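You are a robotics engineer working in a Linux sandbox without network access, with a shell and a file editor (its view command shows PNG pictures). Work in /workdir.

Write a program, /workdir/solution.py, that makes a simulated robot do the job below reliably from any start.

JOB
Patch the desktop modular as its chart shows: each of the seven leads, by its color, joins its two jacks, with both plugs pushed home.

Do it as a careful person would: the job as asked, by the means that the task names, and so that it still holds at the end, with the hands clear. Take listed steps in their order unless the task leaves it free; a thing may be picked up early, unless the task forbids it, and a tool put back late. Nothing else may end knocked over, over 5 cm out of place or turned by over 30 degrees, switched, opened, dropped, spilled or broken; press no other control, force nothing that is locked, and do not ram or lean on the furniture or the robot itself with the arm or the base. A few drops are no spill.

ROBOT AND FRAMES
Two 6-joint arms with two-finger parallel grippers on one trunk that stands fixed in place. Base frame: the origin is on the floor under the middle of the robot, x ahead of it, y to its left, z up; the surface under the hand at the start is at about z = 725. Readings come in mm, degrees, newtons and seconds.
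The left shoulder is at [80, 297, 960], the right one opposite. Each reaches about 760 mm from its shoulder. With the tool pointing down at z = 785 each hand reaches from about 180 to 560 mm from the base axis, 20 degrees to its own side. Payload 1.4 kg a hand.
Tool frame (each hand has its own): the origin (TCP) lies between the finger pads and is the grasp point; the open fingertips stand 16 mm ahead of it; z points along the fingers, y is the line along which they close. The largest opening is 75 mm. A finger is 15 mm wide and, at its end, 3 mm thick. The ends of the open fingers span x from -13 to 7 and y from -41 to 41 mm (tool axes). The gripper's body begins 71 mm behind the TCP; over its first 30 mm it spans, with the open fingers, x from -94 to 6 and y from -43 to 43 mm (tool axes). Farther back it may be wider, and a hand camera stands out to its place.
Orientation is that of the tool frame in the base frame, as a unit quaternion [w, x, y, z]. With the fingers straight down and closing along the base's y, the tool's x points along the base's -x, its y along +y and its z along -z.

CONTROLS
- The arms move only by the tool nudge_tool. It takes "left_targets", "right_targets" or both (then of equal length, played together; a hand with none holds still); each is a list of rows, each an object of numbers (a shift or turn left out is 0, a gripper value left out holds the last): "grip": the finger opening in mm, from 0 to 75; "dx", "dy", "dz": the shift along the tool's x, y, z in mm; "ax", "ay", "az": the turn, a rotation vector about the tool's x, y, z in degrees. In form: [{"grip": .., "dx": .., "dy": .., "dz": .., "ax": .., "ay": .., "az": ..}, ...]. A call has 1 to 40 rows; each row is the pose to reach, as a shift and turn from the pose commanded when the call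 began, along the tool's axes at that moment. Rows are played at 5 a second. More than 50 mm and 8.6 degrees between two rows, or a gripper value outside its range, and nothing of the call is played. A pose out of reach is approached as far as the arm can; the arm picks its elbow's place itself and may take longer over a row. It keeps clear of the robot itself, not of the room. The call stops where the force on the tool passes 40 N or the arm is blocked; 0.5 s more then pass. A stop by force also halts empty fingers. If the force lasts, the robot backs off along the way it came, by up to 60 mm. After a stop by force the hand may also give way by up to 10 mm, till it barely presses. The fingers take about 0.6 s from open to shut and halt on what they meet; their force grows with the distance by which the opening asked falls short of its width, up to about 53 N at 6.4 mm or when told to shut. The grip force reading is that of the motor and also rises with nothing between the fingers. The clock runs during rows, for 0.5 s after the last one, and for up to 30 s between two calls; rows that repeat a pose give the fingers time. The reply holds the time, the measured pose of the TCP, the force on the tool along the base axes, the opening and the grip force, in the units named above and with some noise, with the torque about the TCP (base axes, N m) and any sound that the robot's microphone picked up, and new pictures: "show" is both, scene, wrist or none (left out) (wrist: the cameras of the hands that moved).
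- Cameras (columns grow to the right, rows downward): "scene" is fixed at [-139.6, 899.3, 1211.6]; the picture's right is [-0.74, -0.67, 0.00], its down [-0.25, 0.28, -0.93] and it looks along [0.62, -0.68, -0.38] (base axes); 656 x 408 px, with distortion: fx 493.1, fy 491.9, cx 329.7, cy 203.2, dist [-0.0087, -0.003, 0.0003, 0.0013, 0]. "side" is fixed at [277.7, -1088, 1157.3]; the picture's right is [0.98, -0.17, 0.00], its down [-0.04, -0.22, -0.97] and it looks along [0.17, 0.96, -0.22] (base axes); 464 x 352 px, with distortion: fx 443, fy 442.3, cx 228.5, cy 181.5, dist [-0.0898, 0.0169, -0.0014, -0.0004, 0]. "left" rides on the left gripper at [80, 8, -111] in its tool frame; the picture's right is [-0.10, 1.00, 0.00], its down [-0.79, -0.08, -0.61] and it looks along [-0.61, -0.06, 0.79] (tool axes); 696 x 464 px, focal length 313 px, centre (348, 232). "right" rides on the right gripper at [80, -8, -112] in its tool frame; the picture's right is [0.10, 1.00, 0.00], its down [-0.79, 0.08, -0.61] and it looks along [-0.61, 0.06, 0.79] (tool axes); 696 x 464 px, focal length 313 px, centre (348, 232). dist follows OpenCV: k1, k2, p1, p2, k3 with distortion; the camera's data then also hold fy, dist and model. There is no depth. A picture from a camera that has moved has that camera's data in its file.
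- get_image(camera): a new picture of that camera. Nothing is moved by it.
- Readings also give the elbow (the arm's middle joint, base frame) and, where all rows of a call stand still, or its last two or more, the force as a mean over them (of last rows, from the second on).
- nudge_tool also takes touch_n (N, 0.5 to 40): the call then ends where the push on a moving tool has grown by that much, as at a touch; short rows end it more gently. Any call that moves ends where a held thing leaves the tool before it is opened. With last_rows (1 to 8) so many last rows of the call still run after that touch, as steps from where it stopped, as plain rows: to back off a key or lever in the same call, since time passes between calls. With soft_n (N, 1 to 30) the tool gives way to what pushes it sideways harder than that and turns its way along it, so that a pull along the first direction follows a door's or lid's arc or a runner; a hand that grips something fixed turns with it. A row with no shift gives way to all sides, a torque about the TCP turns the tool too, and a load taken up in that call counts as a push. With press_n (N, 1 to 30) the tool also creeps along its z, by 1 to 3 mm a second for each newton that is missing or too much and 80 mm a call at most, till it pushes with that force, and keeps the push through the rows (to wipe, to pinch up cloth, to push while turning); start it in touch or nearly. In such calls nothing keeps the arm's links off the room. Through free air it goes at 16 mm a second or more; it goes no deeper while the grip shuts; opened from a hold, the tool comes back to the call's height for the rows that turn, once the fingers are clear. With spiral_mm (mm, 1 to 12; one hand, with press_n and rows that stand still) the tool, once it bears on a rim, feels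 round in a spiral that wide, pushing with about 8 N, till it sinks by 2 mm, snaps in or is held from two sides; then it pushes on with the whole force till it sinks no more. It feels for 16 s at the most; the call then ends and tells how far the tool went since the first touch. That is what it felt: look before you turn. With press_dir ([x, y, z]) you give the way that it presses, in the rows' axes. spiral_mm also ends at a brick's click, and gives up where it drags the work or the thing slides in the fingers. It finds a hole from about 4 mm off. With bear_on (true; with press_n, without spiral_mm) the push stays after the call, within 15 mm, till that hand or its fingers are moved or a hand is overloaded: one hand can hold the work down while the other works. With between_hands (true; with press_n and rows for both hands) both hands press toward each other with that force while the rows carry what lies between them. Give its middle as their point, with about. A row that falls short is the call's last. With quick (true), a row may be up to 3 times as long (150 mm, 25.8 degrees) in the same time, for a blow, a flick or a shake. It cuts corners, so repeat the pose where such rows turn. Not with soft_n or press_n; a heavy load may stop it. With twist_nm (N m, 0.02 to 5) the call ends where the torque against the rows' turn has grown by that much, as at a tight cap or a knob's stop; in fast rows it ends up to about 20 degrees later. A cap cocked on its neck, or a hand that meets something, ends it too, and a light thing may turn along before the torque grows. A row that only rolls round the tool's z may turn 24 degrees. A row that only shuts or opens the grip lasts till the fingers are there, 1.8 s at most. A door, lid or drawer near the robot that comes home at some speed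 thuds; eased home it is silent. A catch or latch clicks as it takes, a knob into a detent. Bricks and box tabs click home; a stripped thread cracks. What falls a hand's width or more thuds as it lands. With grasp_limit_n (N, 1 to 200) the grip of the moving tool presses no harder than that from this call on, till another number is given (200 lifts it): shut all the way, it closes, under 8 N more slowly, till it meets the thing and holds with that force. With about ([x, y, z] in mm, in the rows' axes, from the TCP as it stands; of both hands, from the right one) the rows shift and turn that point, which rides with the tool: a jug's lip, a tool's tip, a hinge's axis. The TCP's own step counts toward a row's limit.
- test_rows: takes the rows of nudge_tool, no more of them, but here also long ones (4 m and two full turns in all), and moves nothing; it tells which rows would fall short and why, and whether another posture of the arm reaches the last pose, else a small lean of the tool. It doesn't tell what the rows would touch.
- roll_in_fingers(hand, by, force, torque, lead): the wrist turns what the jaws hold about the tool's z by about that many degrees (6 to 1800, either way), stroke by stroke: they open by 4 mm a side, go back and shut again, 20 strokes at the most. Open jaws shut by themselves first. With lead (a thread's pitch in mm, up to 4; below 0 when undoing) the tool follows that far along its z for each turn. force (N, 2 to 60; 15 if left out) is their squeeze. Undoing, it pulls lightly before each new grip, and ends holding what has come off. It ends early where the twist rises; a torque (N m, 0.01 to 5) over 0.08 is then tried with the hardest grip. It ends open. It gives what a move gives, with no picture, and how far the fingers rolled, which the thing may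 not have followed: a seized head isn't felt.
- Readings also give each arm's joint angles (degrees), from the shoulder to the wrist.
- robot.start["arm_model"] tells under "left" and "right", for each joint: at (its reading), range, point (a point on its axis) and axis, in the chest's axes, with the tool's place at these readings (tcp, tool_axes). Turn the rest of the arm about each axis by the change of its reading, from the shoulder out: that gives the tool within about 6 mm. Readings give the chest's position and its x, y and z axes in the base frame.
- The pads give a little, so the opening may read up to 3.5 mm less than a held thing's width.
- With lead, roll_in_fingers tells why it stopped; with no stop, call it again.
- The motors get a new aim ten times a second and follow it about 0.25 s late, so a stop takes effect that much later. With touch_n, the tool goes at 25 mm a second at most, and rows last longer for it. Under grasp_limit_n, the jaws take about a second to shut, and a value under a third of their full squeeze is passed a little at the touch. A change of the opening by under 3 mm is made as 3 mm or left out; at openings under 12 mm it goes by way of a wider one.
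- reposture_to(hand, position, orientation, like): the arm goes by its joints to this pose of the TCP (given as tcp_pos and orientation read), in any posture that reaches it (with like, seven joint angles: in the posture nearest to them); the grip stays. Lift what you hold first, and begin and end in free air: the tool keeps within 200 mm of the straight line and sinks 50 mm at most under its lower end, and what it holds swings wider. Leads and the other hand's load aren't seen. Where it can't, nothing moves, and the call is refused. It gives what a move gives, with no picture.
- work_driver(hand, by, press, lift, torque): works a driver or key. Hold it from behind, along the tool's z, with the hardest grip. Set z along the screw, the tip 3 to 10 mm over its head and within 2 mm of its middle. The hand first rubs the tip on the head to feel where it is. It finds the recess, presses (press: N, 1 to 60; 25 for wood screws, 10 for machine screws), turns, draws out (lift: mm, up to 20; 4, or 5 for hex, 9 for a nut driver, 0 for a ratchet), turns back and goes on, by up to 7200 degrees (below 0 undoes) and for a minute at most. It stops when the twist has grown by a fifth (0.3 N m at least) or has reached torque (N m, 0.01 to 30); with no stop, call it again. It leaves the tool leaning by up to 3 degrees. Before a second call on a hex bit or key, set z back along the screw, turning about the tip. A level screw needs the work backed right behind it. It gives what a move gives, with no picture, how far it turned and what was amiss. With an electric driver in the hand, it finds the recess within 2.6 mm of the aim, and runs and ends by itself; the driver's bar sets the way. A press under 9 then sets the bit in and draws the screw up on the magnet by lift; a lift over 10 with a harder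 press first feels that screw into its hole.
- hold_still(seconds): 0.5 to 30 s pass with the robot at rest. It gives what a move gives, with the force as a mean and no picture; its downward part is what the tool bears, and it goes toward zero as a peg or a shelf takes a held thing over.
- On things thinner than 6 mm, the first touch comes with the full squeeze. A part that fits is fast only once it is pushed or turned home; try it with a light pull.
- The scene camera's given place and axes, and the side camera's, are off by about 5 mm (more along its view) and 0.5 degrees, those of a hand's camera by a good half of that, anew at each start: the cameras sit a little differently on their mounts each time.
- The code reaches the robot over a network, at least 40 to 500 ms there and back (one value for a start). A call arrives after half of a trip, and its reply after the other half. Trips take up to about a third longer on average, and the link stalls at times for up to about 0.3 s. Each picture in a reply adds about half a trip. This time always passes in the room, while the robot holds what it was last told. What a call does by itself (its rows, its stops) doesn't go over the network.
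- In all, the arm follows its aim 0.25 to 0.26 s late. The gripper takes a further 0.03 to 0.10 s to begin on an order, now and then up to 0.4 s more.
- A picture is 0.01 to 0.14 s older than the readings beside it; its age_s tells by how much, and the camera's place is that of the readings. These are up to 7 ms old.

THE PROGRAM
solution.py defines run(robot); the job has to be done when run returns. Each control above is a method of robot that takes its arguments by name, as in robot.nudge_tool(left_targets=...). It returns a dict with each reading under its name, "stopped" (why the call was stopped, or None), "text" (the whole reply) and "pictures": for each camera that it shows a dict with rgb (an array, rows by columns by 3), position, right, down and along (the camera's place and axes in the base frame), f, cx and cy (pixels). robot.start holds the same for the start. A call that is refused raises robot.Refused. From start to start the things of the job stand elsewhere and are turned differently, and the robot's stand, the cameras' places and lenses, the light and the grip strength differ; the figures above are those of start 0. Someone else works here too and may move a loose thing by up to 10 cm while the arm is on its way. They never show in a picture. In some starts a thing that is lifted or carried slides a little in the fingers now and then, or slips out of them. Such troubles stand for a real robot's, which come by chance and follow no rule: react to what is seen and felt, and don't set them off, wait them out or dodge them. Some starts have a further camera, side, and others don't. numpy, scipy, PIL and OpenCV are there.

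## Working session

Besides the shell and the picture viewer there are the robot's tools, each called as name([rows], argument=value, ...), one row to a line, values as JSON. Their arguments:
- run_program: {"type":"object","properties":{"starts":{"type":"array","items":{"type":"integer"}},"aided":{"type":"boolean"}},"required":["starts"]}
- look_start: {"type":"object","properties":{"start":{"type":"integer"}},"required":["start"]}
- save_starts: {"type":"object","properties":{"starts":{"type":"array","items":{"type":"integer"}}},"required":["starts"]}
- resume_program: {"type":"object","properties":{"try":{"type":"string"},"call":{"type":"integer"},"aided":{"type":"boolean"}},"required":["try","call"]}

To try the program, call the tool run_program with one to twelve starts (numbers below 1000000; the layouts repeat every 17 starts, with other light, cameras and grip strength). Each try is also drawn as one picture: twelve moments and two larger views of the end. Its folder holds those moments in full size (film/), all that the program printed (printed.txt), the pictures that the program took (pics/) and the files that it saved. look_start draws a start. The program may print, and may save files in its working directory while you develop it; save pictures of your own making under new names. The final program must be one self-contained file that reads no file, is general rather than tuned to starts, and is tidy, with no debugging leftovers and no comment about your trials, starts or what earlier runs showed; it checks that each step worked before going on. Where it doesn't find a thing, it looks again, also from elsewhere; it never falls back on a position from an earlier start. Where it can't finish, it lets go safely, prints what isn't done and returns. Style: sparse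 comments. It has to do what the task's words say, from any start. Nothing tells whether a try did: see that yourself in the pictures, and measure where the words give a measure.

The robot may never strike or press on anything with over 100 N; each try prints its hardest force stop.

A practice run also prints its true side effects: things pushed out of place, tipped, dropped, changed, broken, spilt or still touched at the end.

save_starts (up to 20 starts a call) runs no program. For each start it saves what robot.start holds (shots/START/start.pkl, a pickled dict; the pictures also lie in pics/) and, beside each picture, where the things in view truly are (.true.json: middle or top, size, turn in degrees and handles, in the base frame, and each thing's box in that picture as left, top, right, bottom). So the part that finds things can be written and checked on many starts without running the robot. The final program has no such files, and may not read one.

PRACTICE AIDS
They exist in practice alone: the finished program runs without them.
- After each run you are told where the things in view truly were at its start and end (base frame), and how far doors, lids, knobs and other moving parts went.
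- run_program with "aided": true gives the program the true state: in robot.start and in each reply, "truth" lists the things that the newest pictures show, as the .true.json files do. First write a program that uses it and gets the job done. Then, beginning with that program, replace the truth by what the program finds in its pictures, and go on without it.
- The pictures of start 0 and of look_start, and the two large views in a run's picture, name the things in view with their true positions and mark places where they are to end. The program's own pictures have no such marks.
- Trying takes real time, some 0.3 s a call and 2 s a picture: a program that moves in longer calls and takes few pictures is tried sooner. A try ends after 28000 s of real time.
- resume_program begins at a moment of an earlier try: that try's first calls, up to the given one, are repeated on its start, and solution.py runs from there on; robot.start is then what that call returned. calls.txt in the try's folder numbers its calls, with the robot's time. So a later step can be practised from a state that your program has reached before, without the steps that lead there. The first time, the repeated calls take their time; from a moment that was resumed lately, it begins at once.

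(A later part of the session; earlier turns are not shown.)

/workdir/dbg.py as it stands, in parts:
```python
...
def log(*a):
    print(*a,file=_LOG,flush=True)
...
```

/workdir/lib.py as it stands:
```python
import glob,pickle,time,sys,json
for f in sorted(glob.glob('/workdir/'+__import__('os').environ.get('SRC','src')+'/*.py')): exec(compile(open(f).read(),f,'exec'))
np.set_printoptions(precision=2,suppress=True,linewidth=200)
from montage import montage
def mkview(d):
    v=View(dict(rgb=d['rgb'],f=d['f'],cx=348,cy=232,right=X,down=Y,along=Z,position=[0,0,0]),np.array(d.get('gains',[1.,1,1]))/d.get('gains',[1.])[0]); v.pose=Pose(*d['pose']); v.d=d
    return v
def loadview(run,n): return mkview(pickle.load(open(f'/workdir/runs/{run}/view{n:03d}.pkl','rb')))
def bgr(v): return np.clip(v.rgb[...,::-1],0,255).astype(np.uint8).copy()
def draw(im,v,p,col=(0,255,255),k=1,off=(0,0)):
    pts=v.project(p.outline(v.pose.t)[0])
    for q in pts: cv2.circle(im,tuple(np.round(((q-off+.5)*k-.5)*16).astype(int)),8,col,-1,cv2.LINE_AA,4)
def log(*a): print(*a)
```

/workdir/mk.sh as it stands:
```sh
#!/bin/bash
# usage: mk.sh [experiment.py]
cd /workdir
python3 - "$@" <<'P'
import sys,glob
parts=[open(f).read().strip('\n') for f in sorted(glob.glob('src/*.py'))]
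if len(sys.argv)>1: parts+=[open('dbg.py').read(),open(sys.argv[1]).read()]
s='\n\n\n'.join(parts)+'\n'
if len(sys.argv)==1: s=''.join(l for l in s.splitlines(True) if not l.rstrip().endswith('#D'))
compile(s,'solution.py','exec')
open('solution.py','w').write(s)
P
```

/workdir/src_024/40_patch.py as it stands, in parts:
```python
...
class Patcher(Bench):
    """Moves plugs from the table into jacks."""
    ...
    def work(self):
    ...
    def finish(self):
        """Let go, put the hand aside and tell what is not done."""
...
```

```bash
cd /workdir && grep -n "REVIEW" runs/024_start215/log.txt; awk '/REVIEW/{c++} c>=1' runs/024_start215/log.txt | cut -c1-200 | head -90; cat runs/024_start215/printed.txt | tail -20
```

```text
964:REVIEW {0: [0.8], 1: [0.7], 2: [0.7, 0.7], 3: [0.6, 1.1], 5: [0.3, 1.1], 6: [0.7, 0.5], 9: [1.8], 11: [0.6], 12: [0.9, 0.8], 13: [5.9, 1.1], 14: [], 15: [0.6, 0.9], 16: [0.4], 17: [1.0]}
1033:REVIEW {0: [0.6], 1: [0.3], 2: [0.9, 0.5], 3: [0.5, 1.1], 5: [0.3, 1.4], 6: [0.8, 0.7], 9: [1.7], 11: [0.6], 12: [0.8, 0.8], 13: [0.8, 1.1], 14: [], 15: [0.7, 0.9], 16: [0.6], 17: [1.0]}
REVIEW {0: [0.8], 1: [0.7], 2: [0.7, 0.7], 3: [0.6, 1.1], 5: [0.3, 1.1], 6: [0.7, 0.5], 9: [1.8], 11: [0.6], 12: [0.9, 0.8], 13: [5.9, 1.1], 14: [], 15: [0.6, 0.9], 16: [0.4], 17: [1.0]}
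  local True [1.15 0.88 0.05]
 GAP 126 orange 14 [-1.45  0.1  -0.11] b0.9 c0.0 p0.2 f1.0 r0.1 t0.0 False
  local True [1.71 1.14 0.49]
 GAP 127 orange 14 [-1.3   0.02  0.02] b0.3 c0.1 p0.2 f0.6 r0.0 t0.1 False
  local True [ 0.07 -0.47  0.87]
 GAP 128 orange 14 [-1.71  0.1   0.1 ] b0.8 c0.0 p0.3 f1.0 r0.1 t0.0 False
  local True [1.67 1.49 1.04]
 GAP 129 orange 14 [-1.27  0.15 -0.06] b0.6 c0.3 p0.6 f1.0 r0.0 t0.0 False
  local True [ 0.06 -0.36 -0.49]
 GAP 130 yellow 13 [-5.11 -0.16 -0.04] b1.0 c0.6 p0.3 f0.9 r0.2 t0.0 False
  regrasp 12.5 [ 0.55 -1.84  0.41] [-1.  -0.1  5.7]
   home 5 0 False [26.09 -0.1   0.61] [-12.5   1.5   7.1] [ 0.28 -0.01 -0.1 ]
   home 5 0 False [26.19 -0.03  0.35] [-15.1   1.4   8.3] [ 0.29  0.14 -0.13]
   home 8 2 True [26.67 -0.26 -1.08] [-15.    3.8   8.5] [-0.73  1.22 -1.02]
   home 8 4 True [26.87 -0.34 -1.3 ] [-14.6   3.4   9.1] [-0.77  1.25 -1.18]
   home 10 4 True [27.34 -0.69 -1.43] [-16.1   2.9   8.6] [-0.82  1.37 -1.09]
   home 10 6 True [27.53 -0.74 -1.62] [-15.9   2.5   7.6] [-1.03  1.46 -1.2 ]
   home 12.5 5 True [28.04 -0.68 -1.07] [-18.1   2.9   7. ] [-1.34  1.33 -1.07]
   home 12.5 8 True [28.53 -0.65 -1.49] [-18.4   4.5   7.2] [-1.65  1.45 -0.97]
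   home 15 6 True [29.4  -0.75 -1.74] [-17.6   3.    5.7] [-1.17  1.86 -0.94]
   home 17.5 8 True [30.23 -0.46 -1.26] [-18.7   1.9   6.5] [-1.85  1.9  -1.13]
   home 20 5 True [31.25 -0.06 -0.91] [-22.3   1.8   6. ] [-1.28  1.74 -0.71]
  HOME False 13 20 [27.64 -1.01 -3.35] [-1.2 -1.4  3.9]
  local True [ 0.13 -1.4  -0.39]
 GAP 131 yellow 13 [-0.66  0.02  0.15] b0.8 c0.9 p0.2 f0.2 r0.8 t0.0 False
  regrasp 13.8 [-0.44 -0.52  0.07] [-0.9  0.9  5. ]
   home 5 0 False [31.02  1.09  0.68] [-15.2   3.    8.3] [ 0.53  0.02 -0.16]
   home 5 0 False [31.32  0.73  0.45] [-21.    5.   12.7] [ 0.79  0.14 -0.44]
   home 8 2 True [31.66  1.03  0.34] [-17.6   4.2  10.2] [ 0.15  0.91 -1.26]
   home 8 4 True [31.68  1.66  0.25] [-17.2   4.1   9.6] [-0.52  0.91 -0.95]
   home 10 4 True [32.06  1.62  0.38] [-21.2   4.6  11.7] [-0.31  1.07 -0.87]
   home 10 6 True [32.15  1.38  0.58] [-17.7   4.3   8.6] [-0.52  1.16 -0.98]
   home 12.5 5 True [33.08  1.71  1.22] [-20.4   4.5  10.4] [-0.47  0.93 -0.8 ]
   home 12.5 7 True [33.36  1.81  0.95] [-18.6   4.2   9.7] [-0.72  1.29 -0.84]
   home 15 6 True [33.97  2.04  1.09] [-20.5   5.    8.5] [-0.71  1.44 -0.87]
   home 17.5 7 True [34.67  2.04  1.48] [-22.8  -4.3   8.8] [-0.92  1.63 -0.99]
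   home 20 5 True [35.88  2.55  1.6 ] [-24.7   4.8  10.5] [-0.4   1.71 -0.75]
   home 20 5 False [35.89  2.65  1.5 ] [-27.    4.1  10.4] [-0.4   1.71 -0.75]
  HOME False 13 20 [32.14  0.83 -0.81] [-7.2  2.3  6.5]
  local True [-0.13 -1.15 -0.51]
 GAP 132 yellow 13 [-0.9  -0.28  0.1 ] b0.9 c0.9 p0.3 f0.0 r0.8 t0.0 False
  local True [1.21 0.13 1.29]
 GAP 133 white 6 [-0.78  0.19 -0.06] b1.0 c0.7 p0.5 f0.9 r0.5 t0.1 False
 GAP 133 orange 14 [-1.22  0.23 -0.08] b0.8 c0.0 p0.2 f1.0 r0.0 t0.0 False
 GAP 133 blue 15 [-0.72  0.25 -0.28] b1.0 c0.8 p0.2 f1.0 r1.0 t0.1 False
 GAP 133 purple 16 [-0.57 -0.07 -0.23] b1.0 c0.9 p0.5 f1.0 r0.9 t0.0 False
 GAP 133 white 17 [-1.04  0.37 -0.07] b0.9 c0.6 p0.4 f1.0 r0.4 t0.0 False
  local True [1.71 1.06 0.96]
 GAP 134 purple 5 [-0.31 -0.09 -0.44] b1.0 c1.0 p0.3 f1.0 r1.0 t0.0 False
 GAP 134 white 6 [-0.71  0.25 -0.09] b1.0 c1.0 p0.3 f1.0 r0.6 t0.0 False
 GAP 134 green 12 [-0.77  0.03 -0.34] b1.0 c1.0 p0.2 f1.0 r1.0 t0.0 False
 GAP 134 yellow 13 [-0.76 -0.21  0.12] b0.9 c1.0 p0.2 f0.0 r0.8 t0.0 False
 GAP 134 orange 14 [-1.22  0.03 -0.11] b0.8 c0.0 p0.3 f1.0 r0.0 t0.0 False
 GAP 134 blue 15 [-0.89  0.13 -0.14] b0.8 c0.9 p0.4 f0.6 r0.9 t0.3 False
  local True [ 1.21  1.12 -0.18]
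 GAP 135 green 2 [-0.87 -0.2  -0.37] b0.9 c0.8 p0.3 f1.0 r0.9 t0.0 False
 GAP 135 blue 3 [-0.46 -0.21 -0.44] b1.0 c1.0 p0.6 f1.0 r1.0 t0.0 False
 GAP 135 purple 5 [-1.39 -0.31  0.17] b1.0 c0.9 p0.1 f0.9 r0.7 t0.6 False
 GAP 135 red 11 [-0.64  0.09 -0.41] b1.0 c0.9 p0.3 f1.0 r1.0 t0.0 False
 GAP 135 green 12 [-0.83 -0.04 -0.3 ] b1.0 c0.9 p0.3 f1.0 r0.9 t0.0 False
 GAP 135 yellow 13 [-1.06 -0.1   0.14] b1.0 c0.9 p0.2 f0.1 r0.9 t0.0 False
  local True [ 0.87  1.26 -0.46]
 GAP 136 red 0 [-0.61 -0.15 -0.4 ] b1.0 c1.0 p0.4 f1.0 r0.9 t0.4 False
 GAP 136 yellow 1 [-0.34 -0.23 -0.31] b1.0 c1.0 p0.4 f1.0 r1.0 t0.0 False
 GAP 136 green 2 [-0.52 -0.1  -0.35] b1.0 c1.0 p0.2 f1.0 r1.0 t0.0 False
 GAP 136 blue 3 [-1.11 -0.31  0.02] b1.0 c0.9 p0.2 f1.0 r0.9 t0.1 False
 GAP 136 orange 9 [-1.73 -0.13 -0.31] b1.0 c0.9 p0.5 f1.0 r0.9 t0.1 False
 GAP 136 red 11 [-1.01  0.09 -0.08] b0.5 c1.0 p0.2 f0.6 r0.4 t0.0 False
REVIEW {0: [0.6], 1: [0.3], 2: [0.9, 0.5], 3: [0.5, 1.1], 5: [0.3, 1.4], 6: [0.8, 0.7], 9: [1.7], 11: [0.6], 12: [0.8, 0.8], 13: [0.8, 1.1], 14: [], 15: [0.7, 0.9], 16: [0.6], 17: [1.0]}
  local True [ 1.02  0.55 -0.07]
 GAP 137 orange 14 [-1.45  0.12 -0.07] b0.9 c0.0 p0.2 f1.0 r0.1 t0.0 False
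  local True [1.8  0.91 0.39]
 GAP 138 orange 14 [-1.26  0.04 -0.07] b0.3 c0.1 p0.5 f0.6 r0.0 t0.1 False
  local True [ 0.09 -0.27  0.95]
 GAP 139 orange 14 [-1.77  0.09  0.12] b0.7 c0.0 p0.2 f1.0 r0.1 t0.0 False
  local True [1.68 1.53 1.13]
 GAP 140 orange 14 [-1.29  0.13 -0.08] b0.6 c0.2 p0.5 f1.0 r0.0 t0.1 False
14 14 {'yellow': 0}
```

```bash
cd /workdir && python3 st.py 024; ls runs/024_start215 | grep -v view; cat sv.py
```

```text
84 first-try 0.9880952380952381
024_213 l 10 fit [-1.2  0.2 -1.1 16.8] sd [1.5 0.4 0.9] minlift -2.4 z -36.3 err [2.7 1.1 0.7] caught [-0.1 -0.5] miss 0
024_213 r 4 fit [-0.7  0.1  0.2 15.9] sd [1.2 0.3 0.1] minlift -0.0 z -36.1 err [ 1.6  0.3 -0.2] caught [-0.1 -1. ] miss 0
024_214 l 12 fit [-0.9  0.2 -0.4 20.2] sd [0.8 0.4 0.3] minlift -1.1 z -35.5 err [2.2 0.4 0.3] caught [-0.1 -0.2] miss 0
024_214 r 2 fit [ 0.2 -0.6 -0.6 13.5] sd [0.  0.2 0.5] minlift -1.1 z -35.3 err [ 1.2 -0.4  0.1] caught [-0.1 -1. ] miss 0
024_215 l 12 fit [-1.1 -0.2 -0.2 17.8] sd [1.1 0.5 0.4] minlift -0.5 z -34.8 err [1.4 0.1 0.2] caught [0. 0.] miss 0
024_215 r 2 fit [-0.3 -0.8 -0.9 12.6] sd [0.  0.3 0.5] minlift -1.3 z -35.0 err [ 1.3 -0.2  1. ] caught [-0.1 -2. ] miss 0
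024_222 l 12 fit [-1.8  1.1 -0.2 18.9] sd [1.  0.3 0.3] minlift -0.9 z -33.4 err [ 2.1 -0.2  0.3] caught [-0.3 -0.4] miss 0
024_222 r 2 fit [-0.9  0.3 -0.3 15.4] sd [0.4 0.1 0.1] minlift -0.4 z -35.7 err [-0.   0.1 -0.2] caught [-1.5 -1.3] miss 0
024_223 l 11 fit [-0.8  0.5  0.4 19.1] sd [0.6 0.3 0.3] minlift 0.0 z -34.9 err [ 1.3 -0.1 -0.6] caught [ 0.1 -0.3] miss 0
024_223 r 3 fit [-0.1 -0.6  0.3 15.9] sd [0.9 0.7 0.2] minlift -0.1 z -35.7 err [ 1.7  0.1 -0.6] caught [ 0.1 -1.1] miss 0
024_224 l 14 fit [-1.2  0.2  0.5 19.6] sd [1.1 0.5 0.4] minlift -0.2 z -33.9 err [ 0.1 -0.1 -0.8] caught [-0.1 -0. ] miss 1
calls.txt
film
film.png
joints.txt
log.txt
pics
printed.txt
solution.py
# sv.py cols scale [x0 y0 w h] run:n ...  -> v/a.png
from lib import *
a=sys.argv[1:]; cols,k=int(a[0]),float(a[1]); a=a[2:]; box=None
if ':' not in a[0]: box=list(map(int,a[:4])); a=a[4:]
ims=[]
for spec in a:
    run,ns=spec.split(':')
    for n in ns.split(','):
        im=bgr(loadview(run.replace('_','_start'),int(n)))
        if box: im=im[box[1]:box[1]+box[3],box[0]:box[0]+box[2]]
        im=cv2.resize(im,None,fx=k,fy=k,interpolation=cv2.INTER_CUBIC); cv2.putText(im,f'{run}:{n}',(4,14),0,.5,(0,255,0)); ims.append(im)
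while len(ims)%cols: ims.append(ims[0]*0)
cv2.imwrite('v/a.png',np.vstack([np.hstack(ims[i:i+cols]) for i in range(0,len(ims),cols)]))
```

```bash
cd /workdir && python3 sv.py 2 1.2 024_215:126,130,131,134
```

```text
(no output)
```

View /workdir/v/a.png

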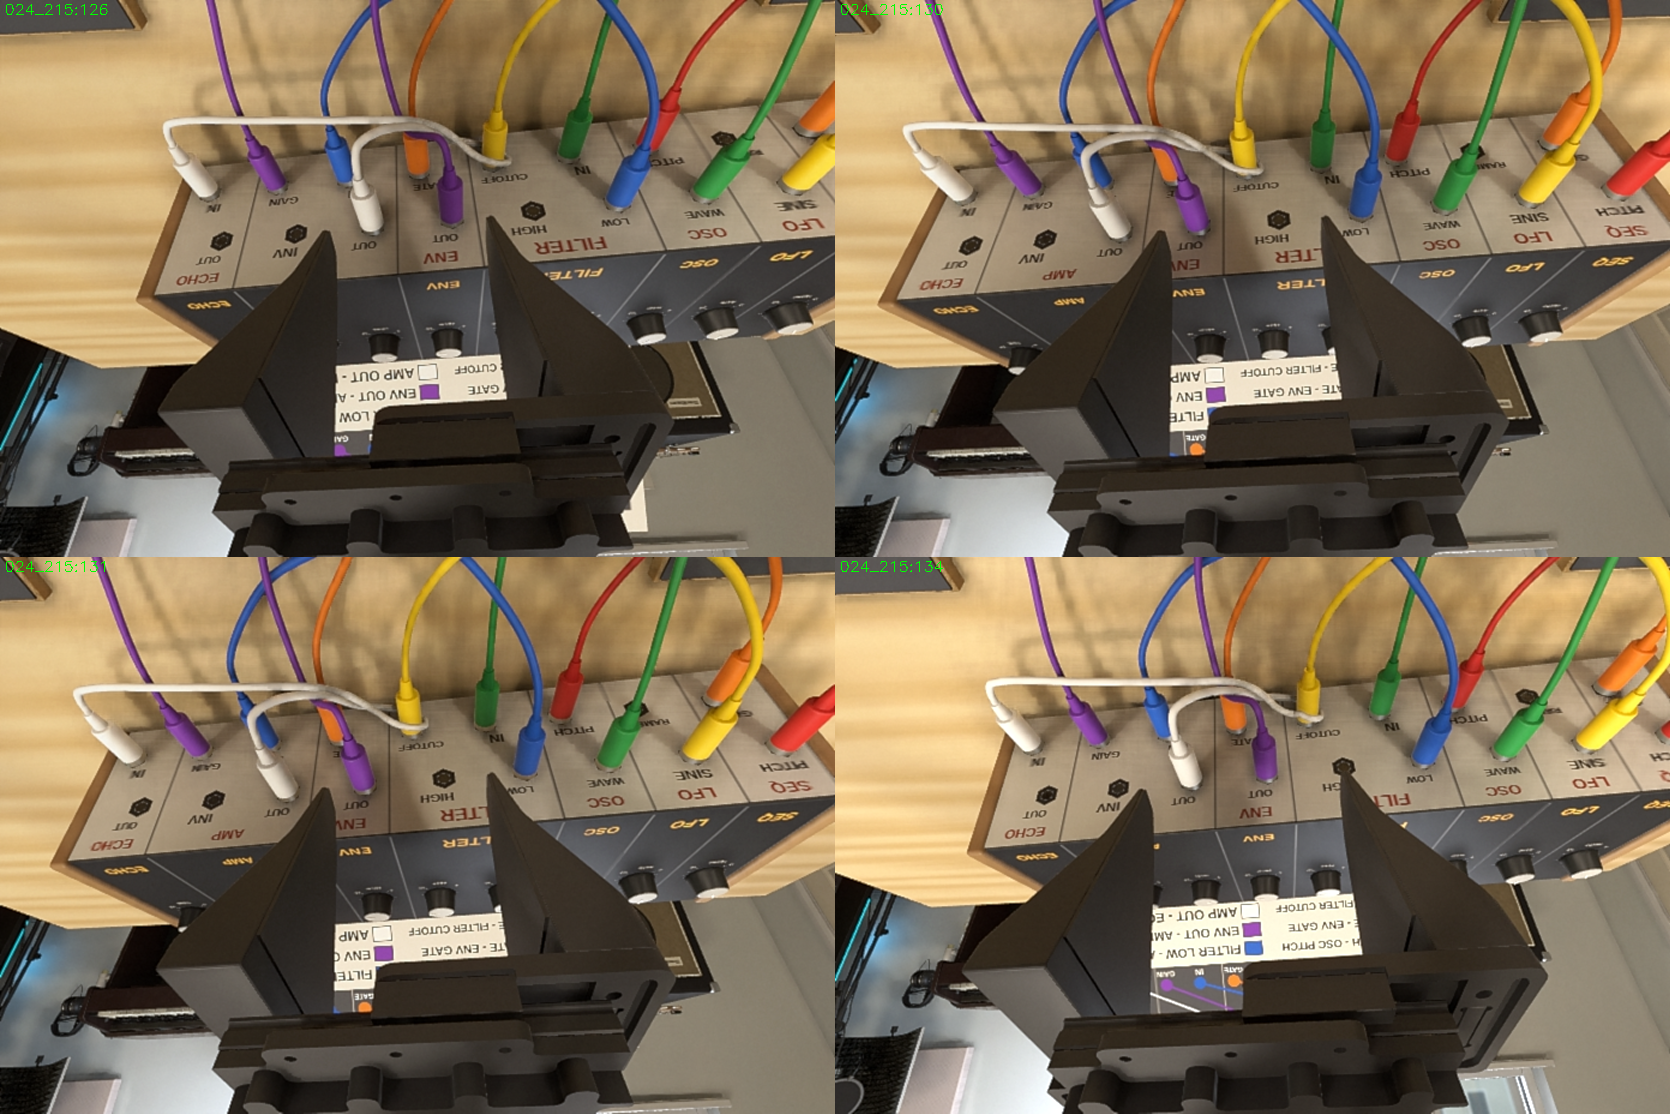

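```bash
cd /workdir && cat > e13.py <<'E'
_deep=Patcher.deepest
_ins=Patcher.insert
COUNT=[0]
def insert(self,arm,colour,grasped,jack):
    global CAUGHT_DEPTH
    COUNT[0]+=1
    if COUNT[0] not in (1,4,7): return _ins(self,arm,colour,grasped,jack)
    log('FORCED SHALLOW',jack)
    push=self.push_in
    self.push_in=lambda arm,panel,jack,held,most,enough=np.inf: push(arm,panel,jack,held,most,{1:4.5,4:6.5,7:5.5}[COUNT[0]])
    CAUGHT_DEPTH=3
    try: return _ins(self,arm,colour,grasped,jack)
    finally:
        CAUGHT_DEPTH=12.0; del self.push_in
Patcher.insert=insert
def run(robot):
    J=Patcher(robot)
    try:
        try: J.work()
        except Trouble as t: log('GAVE UP',t)
        J.finish()
        print(len(J.seated),len(J.home),dict(J.setbacks))
    except Exception: log(traceback.format_exc()); print('crash')
E
./mk.sh e13.py
```

```text
(no output)
```

run_program(starts=[225,226,227,228])

```text
start 225: the program ran to its end; ended at 1986 s after 1058 calls; force stops 1, the hardest at 40 N; side effects: none; picture: runs/025_start225/film.png
truly, at the start (base frame, mm): red synth lead middle [281.0, 563.0, 740.0]; red synth plug middle [405.0, 577.0, 744.0], turned -92.0 degrees; red synth plug middle [404.0, 540.0, 744.0], turned -92.0 degrees; orange synth lead middle [272.0, 341.0, 740.0]; orange synth plug middle [396.0, 355.0, 744.0], turned -92.0 degrees; orange synth plug middle [395.0, 318.0, 744.0], turned -92.0 degrees; yellow synth lead middle [281.0, -196.0, 740.0]; yellow synth plug middle [406.0, -179.0, 744.0], turned -91.0 degrees; yellow synth plug middle [405.0, -216.0, 744.0], turned -91.0 degrees; green synth lead middle [274.0, 415.0, 740.0]; green synth plug middle [399.0, 429.0, 744.0], turned -92.0 degrees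; green synth plug middle [398.0, 392.0, 744.0], turned -92.0 degrees; blue synth lead middle [278.0, 489.0, 740.0]; blue synth plug middle [402.0, 503.0, 744.0], turned -92.0 degrees; blue synth plug middle [401.0, 466.0, 744.0], turned -92.0 degrees; purple synth lead middle [284.0, -48.0, 740.0]
truly, at the end (base frame, mm): red synth lead middle [416.0, 334.0, 761.0]; red synth plug middle [519.0, 266.0, 759.0], turned -93.0 degrees; red synth plug middle [525.0, 379.0, 801.0], turned -93.0 degrees; orange synth lead middle [426.0, 246.0, 749.0]; orange synth plug middle [512.0, 122.0, 759.0], turned -93.0 degrees; orange synth plug middle [524.0, 361.0, 759.0], turned -92.0 degrees; yellow synth lead middle [410.0, 251.0, 772.0]; yellow synth plug middle [514.0, 170.0, 759.0], turned -93.0 degrees; yellow synth plug middle [522.0, 332.0, 801.0], turned -92.0 degrees; green synth lead middle [399.0, 263.0, 755.0]; green synth plug middle [520.0, 284.0, 801.0], turned -93.0 degrees; green synth plug middle [517.0, 218.0, 759.0], turned -93.0 degrees; blue synth lead middle [419.0, 167.0, 753.0]; blue synth plug middle [510.0, 74.0, 759.0], turned -93.0 degrees; blue synth plug middle [518.0, 236.0, 801.0], turned -93.0 degrees; purple synth lead middle [392.0, 95.0, 755.0]
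the left arm was stopped: stopped in row 2 (left hand): the force on the tool passed its limit at 40 N (the readings are from after the stop); the commanded pose is now the measured one
14 14 {'orange': 1, 'red': 3, 'green': 1}

start 226: the program ran to its end; ended at 2218 s after 1423 calls; force stops 20, the hardest at 59 N; side effects: none; picture: runs/025_start226/film.png
truly, at the start (base frame, mm): red synth lead middle [265.0, 531.0, 740.0]; red synth plug middle [389.0, 552.0, 744.0], turned -88.0 degrees; red synth plug middle [390.0, 515.0, 744.0], turned -88.0 degrees; orange synth lead middle [271.0, 309.0, 740.0]; orange synth plug middle [395.0, 330.0, 744.0], turned -88.0 degrees; orange synth plug middle [396.0, 294.0, 744.0], turned -88.0 degrees; yellow synth lead middle [275.0, -246.0, 740.0]; yellow synth plug middle [399.0, -229.0, 744.0], turned -91.0 degrees; yellow synth plug middle [399.0, -266.0, 744.0], turned -91.0 degrees; green synth lead middle [269.0, 383.0, 740.0]; green synth plug middle [393.0, 404.0, 744.0], turned -88.0 degrees; green synth plug middle [394.0, 368.0, 744.0], turned -88.0 degrees; blue synth lead middle [267.0, 456.0, 740.0]; blue synth plug middle [391.0, 479.0, 744.0], turned -88.0 degrees; blue synth plug middle [392.0, 441.0, 744.0], turned -88.0 degrees; purple synth lead middle [277.0, -98.0, 740.0]
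truly, at the end (base frame, mm): red synth lead middle [378.0, 242.0, 751.0]; red synth plug middle [472.0, 177.0, 759.0], turned -87.0 degrees; red synth plug middle [482.0, 292.0, 801.0], turned -87.0 degrees; orange synth lead middle [348.0, 233.0, 737.0]; orange synth plug middle [468.0, 273.0, 758.0], turned -86.0 degrees; orange synth plug middle [457.0, 272.0, 732.0], turned -58.0 degrees; yellow synth lead middle [399.0, 172.0, 752.0]; yellow synth plug middle [494.0, 82.0, 759.0], turned -87.0 degrees; yellow synth plug middle [485.0, 244.0, 801.0], turned -86.0 degrees; green synth lead middle [374.0, 174.0, 751.0]; green synth plug middle [487.0, 196.0, 801.0], turned -87.0 degrees; green synth plug middle [491.0, 130.0, 759.0], turned -87.0 degrees; blue synth lead middle [404.0, 84.0, 763.0]; blue synth plug middle [499.0, -14.0, 759.0], turned -87.0 degrees; blue synth plug middle [490.0, 148.0, 801.0], turned -87.0 degrees; purple synth lead middle [381.0, -16.0, 757.0]
the left arm was stopped: stopped in row 2 (left hand): the force on the tool passed its limit at 40 N (the readings are from after the stop); the commanded pose is now the measured one
not done: no red plug is home in jack 3 of the lower row
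not done: no orange plug is home in jack 1 of the lower row
not done: no orange plug is home in jack 6 of the lower row
13 11 {'orange': 12, 'green': 1, 'blue': 1, 'red': 12}

start 227: the program ran to its end; ended at 1478 s after 887 calls; force stops 0; side effects: none; picture: runs/025_start227/film.png
truly, at the start (base frame, mm): red synth lead middle [329.0, 609.0, 740.0]; red synth plug middle [454.0, 622.0, 744.0], turned -92.0 degrees; red synth plug middle [452.0, 585.0, 744.0], turned -93.0 degrees; orange synth lead middle [319.0, 387.0, 740.0]; orange synth plug middle [444.0, 400.0, 744.0], turned -92.0 degrees; orange synth plug middle [442.0, 363.0, 744.0], turned -93.0 degrees; yellow synth lead middle [322.0, -142.0, 740.0]; yellow synth plug middle [447.0, -128.0, 744.0], turned -92.0 degrees; yellow synth plug middle [445.0, -165.0, 744.0], turned -92.0 degrees; green synth lead middle [322.0, 461.0, 740.0]; green synth plug middle [447.0, 474.0, 744.0], turned -92.0 degrees; green synth plug middle [446.0, 437.0, 744.0], turned -93.0 degrees; blue synth lead middle [326.0, 535.0, 740.0]; blue synth plug middle [450.0, 548.0, 744.0], turned -92.0 degrees; blue synth plug middle [449.0, 511.0, 744.0], turned -93.0 degrees; purple synth lead middle [328.0, 6.0, 740.0]
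truly, at the end (base frame, mm): red synth lead middle [426.0, 364.0, 762.0]; red synth plug middle [538.0, 313.0, 759.0], turned -86.0 degrees; red synth plug middle [528.0, 427.0, 801.0], turned -85.0 degrees; orange synth lead middle [450.0, 282.0, 749.0]; orange synth plug middle [549.0, 170.0, 759.0], turned -86.0 degrees; orange synth plug middle [530.0, 409.0, 759.0], turned -85.0 degrees; yellow synth lead middle [324.0, -209.0, 740.0]; yellow synth plug middle [445.0, -176.0, 744.0], turned -84.0 degrees; yellow synth plug middle [449.0, -212.0, 744.0], turned -83.0 degrees; green synth lead middle [419.0, 296.0, 755.0]; green synth plug middle [536.0, 331.0, 801.0], turned -85.0 degrees; green synth plug middle [542.0, 266.0, 759.0], turned -85.0 degrees; blue synth lead middle [449.0, 200.0, 757.0]; blue synth plug middle [553.0, 122.0, 759.0], turned -86.0 degrees; blue synth plug middle [540.0, 283.0, 801.0], turned -85.0 degrees; purple synth lead middle [434.0, 128.0, 756.0]
the right arm was stopped: out of reach
not done: no yellow plug is home in jack 2 of the upper row
not done: no yellow plug is home in jack 5 of the lower row
not done: no white plug is home in jack 9 of the lower row
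11 11 {'orange': 1, 'red': 1, 'white': 12, 'yellow': 12, None: 1}

start 228: the program ran to its end; ended at 1577 s after 1063 calls; force stops 1, the hardest at 40 N; side effects: none; picture: runs/025_start228/film.png
truly, at the start (base frame, mm): red synth lead middle [273.0, 465.0, 740.0]; red synth plug middle [397.0, 482.0, 744.0], turned -91.0 degrees; red synth plug middle [397.0, 445.0, 744.0], turned -91.0 degrees; orange synth lead middle [270.0, 243.0, 740.0]; orange synth plug middle [394.0, 259.0, 744.0], turned -91.0 degrees; orange synth plug middle [394.0, 223.0, 744.0], turned -91.0 degrees; yellow synth lead middle [288.0, -294.0, 740.0]; yellow synth plug middle [412.0, -276.0, 744.0], turned -90.0 degrees; yellow synth plug middle [412.0, -312.0, 744.0], turned -90.0 degrees; green synth lead middle [271.0, 317.0, 740.0]; green synth plug middle [395.0, 333.0, 744.0], turned -91.0 degrees; green synth plug middle [395.0, 297.0, 744.0], turned -91.0 degrees; blue synth lead middle [272.0, 391.0, 740.0]; blue synth plug middle [396.0, 408.0, 744.0], turned -91.0 degrees; blue synth plug middle [396.0, 371.0, 744.0], turned -91.0 degrees; purple synth lead middle [288.0, -146.0, 740.0]
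truly, at the end (base frame, mm): red synth lead middle [378.0, 218.0, 761.0]; red synth plug middle [484.0, 158.0, 759.0], turned -90.0 degrees; red synth plug middle [485.0, 271.0, 801.0], turned -90.0 degrees; orange synth lead middle [393.0, 133.0, 749.0]; orange synth plug middle [484.0, 14.0, 759.0], turned -91.0 degrees; orange synth plug middle [485.0, 253.0, 759.0], turned -90.0 degrees; yellow synth lead middle [376.0, 138.0, 773.0]; yellow synth plug middle [484.0, 61.0, 759.0], turned -90.0 degrees; yellow synth plug middle [485.0, 224.0, 801.0], turned -90.0 degrees; green synth lead middle [364.0, 151.0, 755.0]; green synth plug middle [484.0, 175.0, 801.0], turned -90.0 degrees; green synth plug middle [484.0, 109.0, 759.0], turned -90.0 degrees; blue synth lead middle [387.0, 54.0, 753.0]; blue synth plug middle [483.0, -34.0, 759.0], turned -91.0 degrees; blue synth plug middle [483.0, 127.0, 801.0], turned -90.0 degrees; purple synth lead middle [365.0, -19.0, 756.0]
the left arm was stopped: stopped in row 2 (left hand): the force on the tool passed its limit at 40 N (the readings are from after the stop); the commanded pose is now the measured one
14 14 {'orange': 1, 'red': 1, 'green': 1}
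```

```bash
cd /workdir && python3 sm.py 025 | cut -c1-260; grep -n "out of reach\|short\|TROUBLE" runs/025_start227/log.txt | cut -c1-330 | head -40
```

```text
== 025_start225
93 orange j14 l (-130,133,-34 -1°): h18 w12.3 in p c9 g22.6 hang RELAY R !! the orange plug has come out of its jack
394 red j0 l (-133,356,-34 -1°): h41 w12.3 in p c9 g21.6 hang RELAY R !! the red plug has come out of its jack STOP(force)
492 red j0 l (-172,151,-40 0°): h49 REACH !! the left arm was stopped: out of reach REACH
506 red j0 l (-173,151,-38 0°): RELAY h53 w12.5
758 green j12 l (-130,208,-35 -1°): h70 w12.3 in p c10 g24.3 hang RELAY R !! the green plug has come out of its jack
1521 white j6 l (-95,-292,-37 3°): h121 w12.5 in p c18 g?125 R S8 g0.9
REVIEW {} of 14
13 plain
== 025_start226
79 orange j9 l (-88,210,-37 0°): h19 w12.2 in p c10 g?23 hang g?24 hang g?25 hang g?26 hang !! the orange plug has come out of its jack
136 orange j9 l (-35,184,-48 7°): h28 w0.0 !! the fingers missed the orange plug
169 orange j9 l (-34,183,-48 6°): RELAY h32 w0.0 !! the fingers missed the orange plug
205 orange j9 l (-33,183,-48 6°): h34 w0.0 !! the fingers missed the orange plug
413 green j2 l (-85,284,-42 0°): h50 w12.5 in p c10 g?54 hang RELAY R !! the green plug has come out of its jack
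682 blue j15 l (-92,381,-35 73°): h72 w12.5 in p c9 g23.4 hang RELAY R !! the blue plug has come out of its jack
1385 red j11 l (-82,473,-35 62°) r12: h129 w12.5 in p c8 p c6 p c7 in p c9 p c15 g13.9 STOP(force) R p g13.3 R STOP(left) !! the plug has slipped in the fingers g17.2 STOP(force) !! the left arm was stopped: stopped in row 2 (left hand): the fo g17.4 STOP(forc
1776 orange j9 l (-82,256,-36 38°) r12: h148 w12.5 x x x x x x LOST !! the orange plug did not go into its jack STOP(force)
1950 orange j9 l (-84,257,-36 40°) r12: h158 w12.5 x x in p c13 g?164 hang g17.1 STOP(force) !! the left arm was stopped: stopped in row 2 (left hand): the fo g?166 STOP(force) !! the left arm was stopped: stopped in row 13 (left hand): the f g16.6 STOP(force)
REVIEW {6: [2.0, 2.1]} of 11
11 plain
== 025_start227
84 orange j14 l (-97,145,-34 -3°): h18 w12.2 in p c9 g21.4 hang RELAY R !! the orange plug has come out of its jack
364 red j0 l (-69,366,-36 -3°): h40 w12.2 in p c11 g22.4 hang RELAY R !! the red plug has come out of its jack
636 green j12 l (-85,218,-40 -3°): h62 w12.5 in p c10 g20.9 R S12 g1.1
1309 white j17 r (-139,-286,-39 122°): h111 short296 short290 ['the right forearm leant on something, up to 26 N'] STOP(blocked) !! the right arm was stopped: stopped in row 4 (right hand): the  ['the right forearm leant on something, up to 21 N', 'hardest pre
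10 plain
== 025_start228
77 orange j14 l (-93,154,-35 1°): h19 w12.4 in p c10 g23.6 hang RELAY R !! the orange plug has come out of its jack
319 red j0 l (-91,379,-37 1°): h42 w12.5 in p c11 g24.8 hang RELAY R !! the red plug has come out of its jack STOP(force)
552 green j12 l (-90,228,-42 1°): h64 w12.4 in p c10 g24.3 hang RELAY R !! the green plug has come out of its jack
715 green j2 l (-101,248,-41 70°): h80 w12.5 x in S12 c27 g1.7
REVIEW {2: [1.6, 1.6], 3: [1.3, 1.9]} of 14
13 plain
110:TROUBLE the orange plug has come out of its jack
286:TROUBLE the red plug has come out of its jack
848:   short right 295.93486081688866 [449.31 -72.33 850.  ] [  63.1    65.16  115.3    90.76  177.84 -120.74]
849:   short right 289.5461245745351 [449.31 -72.33 802.84] [  62.59   72.41  109.81   90.76  177.84 -120.74]
851:   !! 1329.6 right [ 375.5 -157.   825.1] [ 0.  -5.9  2.5] ["right hand out of reach, approached as far as the arm can: row 3 (row 3: the arm would meet the robot's body; short by 13.0 mm and 2.0 degrees)", 'the right forearm leant on something, up to 42 N', 'hardest press of base, trunk or arm so far: 41 N', 'stopped in row
852:TROUBLE the right arm was stopped: stopped in row 4 (right hand): the arm was blocked (forearm on something outside); the commanded pose is now the measured one
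856:   short right 390.42637551345734 [430.45 -84.23 885.  ] [  97.76   66.65  156.09   90.76  177.84 -120.74]
857:   !! 1336.0 right [ 361.4 -143.2  870.6] [ 2.7 -4.2  1.4] ["right hand out of reach, approached as far as the arm can: row 6 (row 6: the arm would meet the robot's body; short by 6.0 mm and 2.0 degrees)", 'the right wrist leant on something, up to 8 N', 'hardest press of base, trunk or arm so far: 41 N']
858:TROUBLE the right arm was stopped: out of reach
861:   !! 1339.6 right [ 362.5 -141.   871.6] [ 2.1 -0.9 -0.7] ["right hand out of reach, approached as far as the arm can: row 1 (row 1: the arm would meet the robot's body; short by 3.0 mm and 2.0 degrees)", 'the right wrist leant on something, up to 9 N', 'hardest press of base, trunk or arm so far: 41 N']
862:   short right 404.18091503875763 [452.59 -79.9  885.  ] [  96.25   66.6   154.89   90.76  177.84 -120.74]
864:   !! 1342.5 right [ 360.3 -133.2  867.4] [ 0.  -1.6 -0.6] ["right hand out of reach, approached as far as the arm can: row 4 (row 4: the arm would meet the robot's body; short by 7.0 mm and 5.0 degrees)", 'hardest press of base, trunk or arm so far: 41 N']
865:TROUBLE the right arm was stopped: out of reach
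868:   !! 1345.9 right [ 361.6 -133.   868.8] [ 0.8 -0.9 -1.2] ["right hand out of reach, approached as far as the arm can: row 1 (row 1: the arm would meet the robot's body; short by 7.0 mm and 1.0 degrees)", 'the right wrist leant on something, up to 5 N', 'hardest press of base, trunk or arm so far: 41 N']
869:   short right 404.180915038779 [452.59 -79.9  885.  ] [  96.25   66.6   154.89   90.76  177.84 -120.74]
871:   !! 1348.3 right [ 360.8 -132.8  870. ] [ 0.2 -2.5  0. ] ["right hand out of reach, approached as far as the arm can: row 2 (row 2: the arm would meet the robot's body; short by 8.0 mm and 4.0 degrees)", 'hardest press of base, trunk or arm so far: 41 N']
872:TROUBLE the right arm was stopped: out of reach
875:   !! 1351.7 right [ 360.6 -133.8  867.9] [ 1.4  1.6 -1.9] ["right hand out of reach, approached as far as the arm can: row 1 (row 1: the arm would meet the robot's body; short by 8.0 mm and 1.0 degrees)", 'hardest press of base, trunk or arm so far: 41 N']
876:   short right 375.18192824672593 [ 421.09 -127.6   885.  ] [  96.7    69.43  160.19   90.76  177.84 -120.74]
878:   !! 1353.9 right [ 359.9 -134.3  868.7] [ 0.   2.1 -1.8] ["right hand out of reach, approached as far as the arm can: row 1 (row 1: the arm would meet the robot's body; short by 4.0 mm and 1.0 degrees)", 'hardest press of base, trunk or arm so far: 41 N']
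879:TROUBLE the right arm was stopped: out of reach
882:   !! 1357.3 right [ 360.7 -134.1  868.3] [ 1.   0.2 -1.2] ["right hand out of reach, approached as far as the arm can: row 1 (row 1: the arm would meet the robot's body; short by 9.0 mm and 1.0 degrees)", 'hardest press of base, trunk or arm so far: 41 N']
883:   short right 404.18091503877883 [452.59 -79.9  885.  ] [  96.25   66.6   154.89   90.76  177.84 -120.74]
885:   !! 1359.6 right [ 360.8 -133.5  871.6] [ 1.5  0.4 -0.3] ["right hand out of reach, approached as far as the arm can: row 2 (row 2: the arm would meet the robot's body; short by 11.0 mm and 6.0 degrees)", 'hardest press of base, trunk or arm so far: 41 N']
886:TROUBLE the right arm was stopped: out of reach
889:   !! 1363.2 right [ 360.7 -134.1  871.1] [ 0.2  0.7 -0.5] ["right hand out of reach, approached as far as the arm can: row 1 (row 1: the arm would meet the robot's body; short by 8.0 mm and 0.0 degrees)", 'hardest press of base, trunk or arm so far: 41 N']
890:   short right 404.18091503878054 [452.59 -79.9  885.  ] [  96.25   66.6   154.89   90.76  177.84 -120.74]
892:   !! 1365.7 right [ 358.6 -135.8  872.4] [ 0.5  3.7 -3.3] ["right hand out of reach, approached as far as the arm can: row 2 (row 2: the arm would meet the robot's body; short by 12.0 mm and 6.0 degrees)", 'the right wrist leant on something, up to 5 N', 'hardest press of base, trunk or arm so far: 41 N']
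893:TROUBLE the right arm was stopped: out of reach
896:   !! 1369.2 right [ 359.9 -135.1  874.4] [ 0.7 -0.4 -0.2] ["right hand out of reach, approached as far as the arm can: row 1 (row 1: the arm would meet the robot's body; short by 9.0 mm and 0.0 degrees)", 'hardest press of base, trunk or arm so far: 41 N']
897:   short right 404.1809150387793 [452.59 -79.9  885.  ] [  96.25   66.6   154.89   90.76  177.84 -120.74]
899:   !! 1371.5 right [ 358.6 -135.1  874.3] [ 0.9  3.1 -1.5] ["right hand out of reach, approached as far as the arm can: row 2 (row 2: the arm would meet the robot's body; short by 12.0 mm and 6.0 degrees)", 'hardest press of base, trunk or arm so far: 41 N']
900:TROUBLE the right arm was stopped: out of reach
903:   !! 1374.9 right [ 359.8 -135.1  873.8] [ 0.5 -0.4  0.1] ["right hand out of reach, approached as far as the arm can: row 1 (row 1: the arm would meet the robot's body; short by 9.0 mm and 1.0 degrees)", 'hardest press of base, trunk or arm so far: 41 N']
904:   short right 404.1809150387792 [452.59 -79.9  885.  ] [  96.25   66.6   154.89   90.76  177.84 -120.74]
906:   !! 1377.2 right [ 358.4 -135.4  873.5] [ 1.2  2.5 -2.5] ["right hand out of reach, approached as far as the arm can: row 2 (row 2: the arm would meet the robot's body; short by 11.0 mm and 6.0 degrees)", 'hardest press of base, trunk or arm so far: 41 N']
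907:TROUBLE the right arm was stopped: out of reach
910:   !! 1380.8 right [ 359.5 -135.4  873.7] [0.  0.7 0.1] ["right hand out of reach, approached as far as the arm can: row 1 (row 1: the arm would meet the robot's body; short by 10.0 mm and 1.0 degrees)", 'hardest press of base, trunk or arm so far: 41 N']
911:   short right 404.18091503877906 [452.59 -79.9  885.  ] [  96.25   66.6   154.89   90.76  177.84 -120.74]
913:   !! 1383.3 right [ 359.6 -134.7  875.8] [ 0.8 -0.2 -0.3] ["right hand out of reach, approached as far as the arm can: row 2 (row 2: the arm would meet the robot's body; short by 12.0 mm and 5.0 degrees)", 'hardest press of base, trunk or arm so far: 41 N']
```

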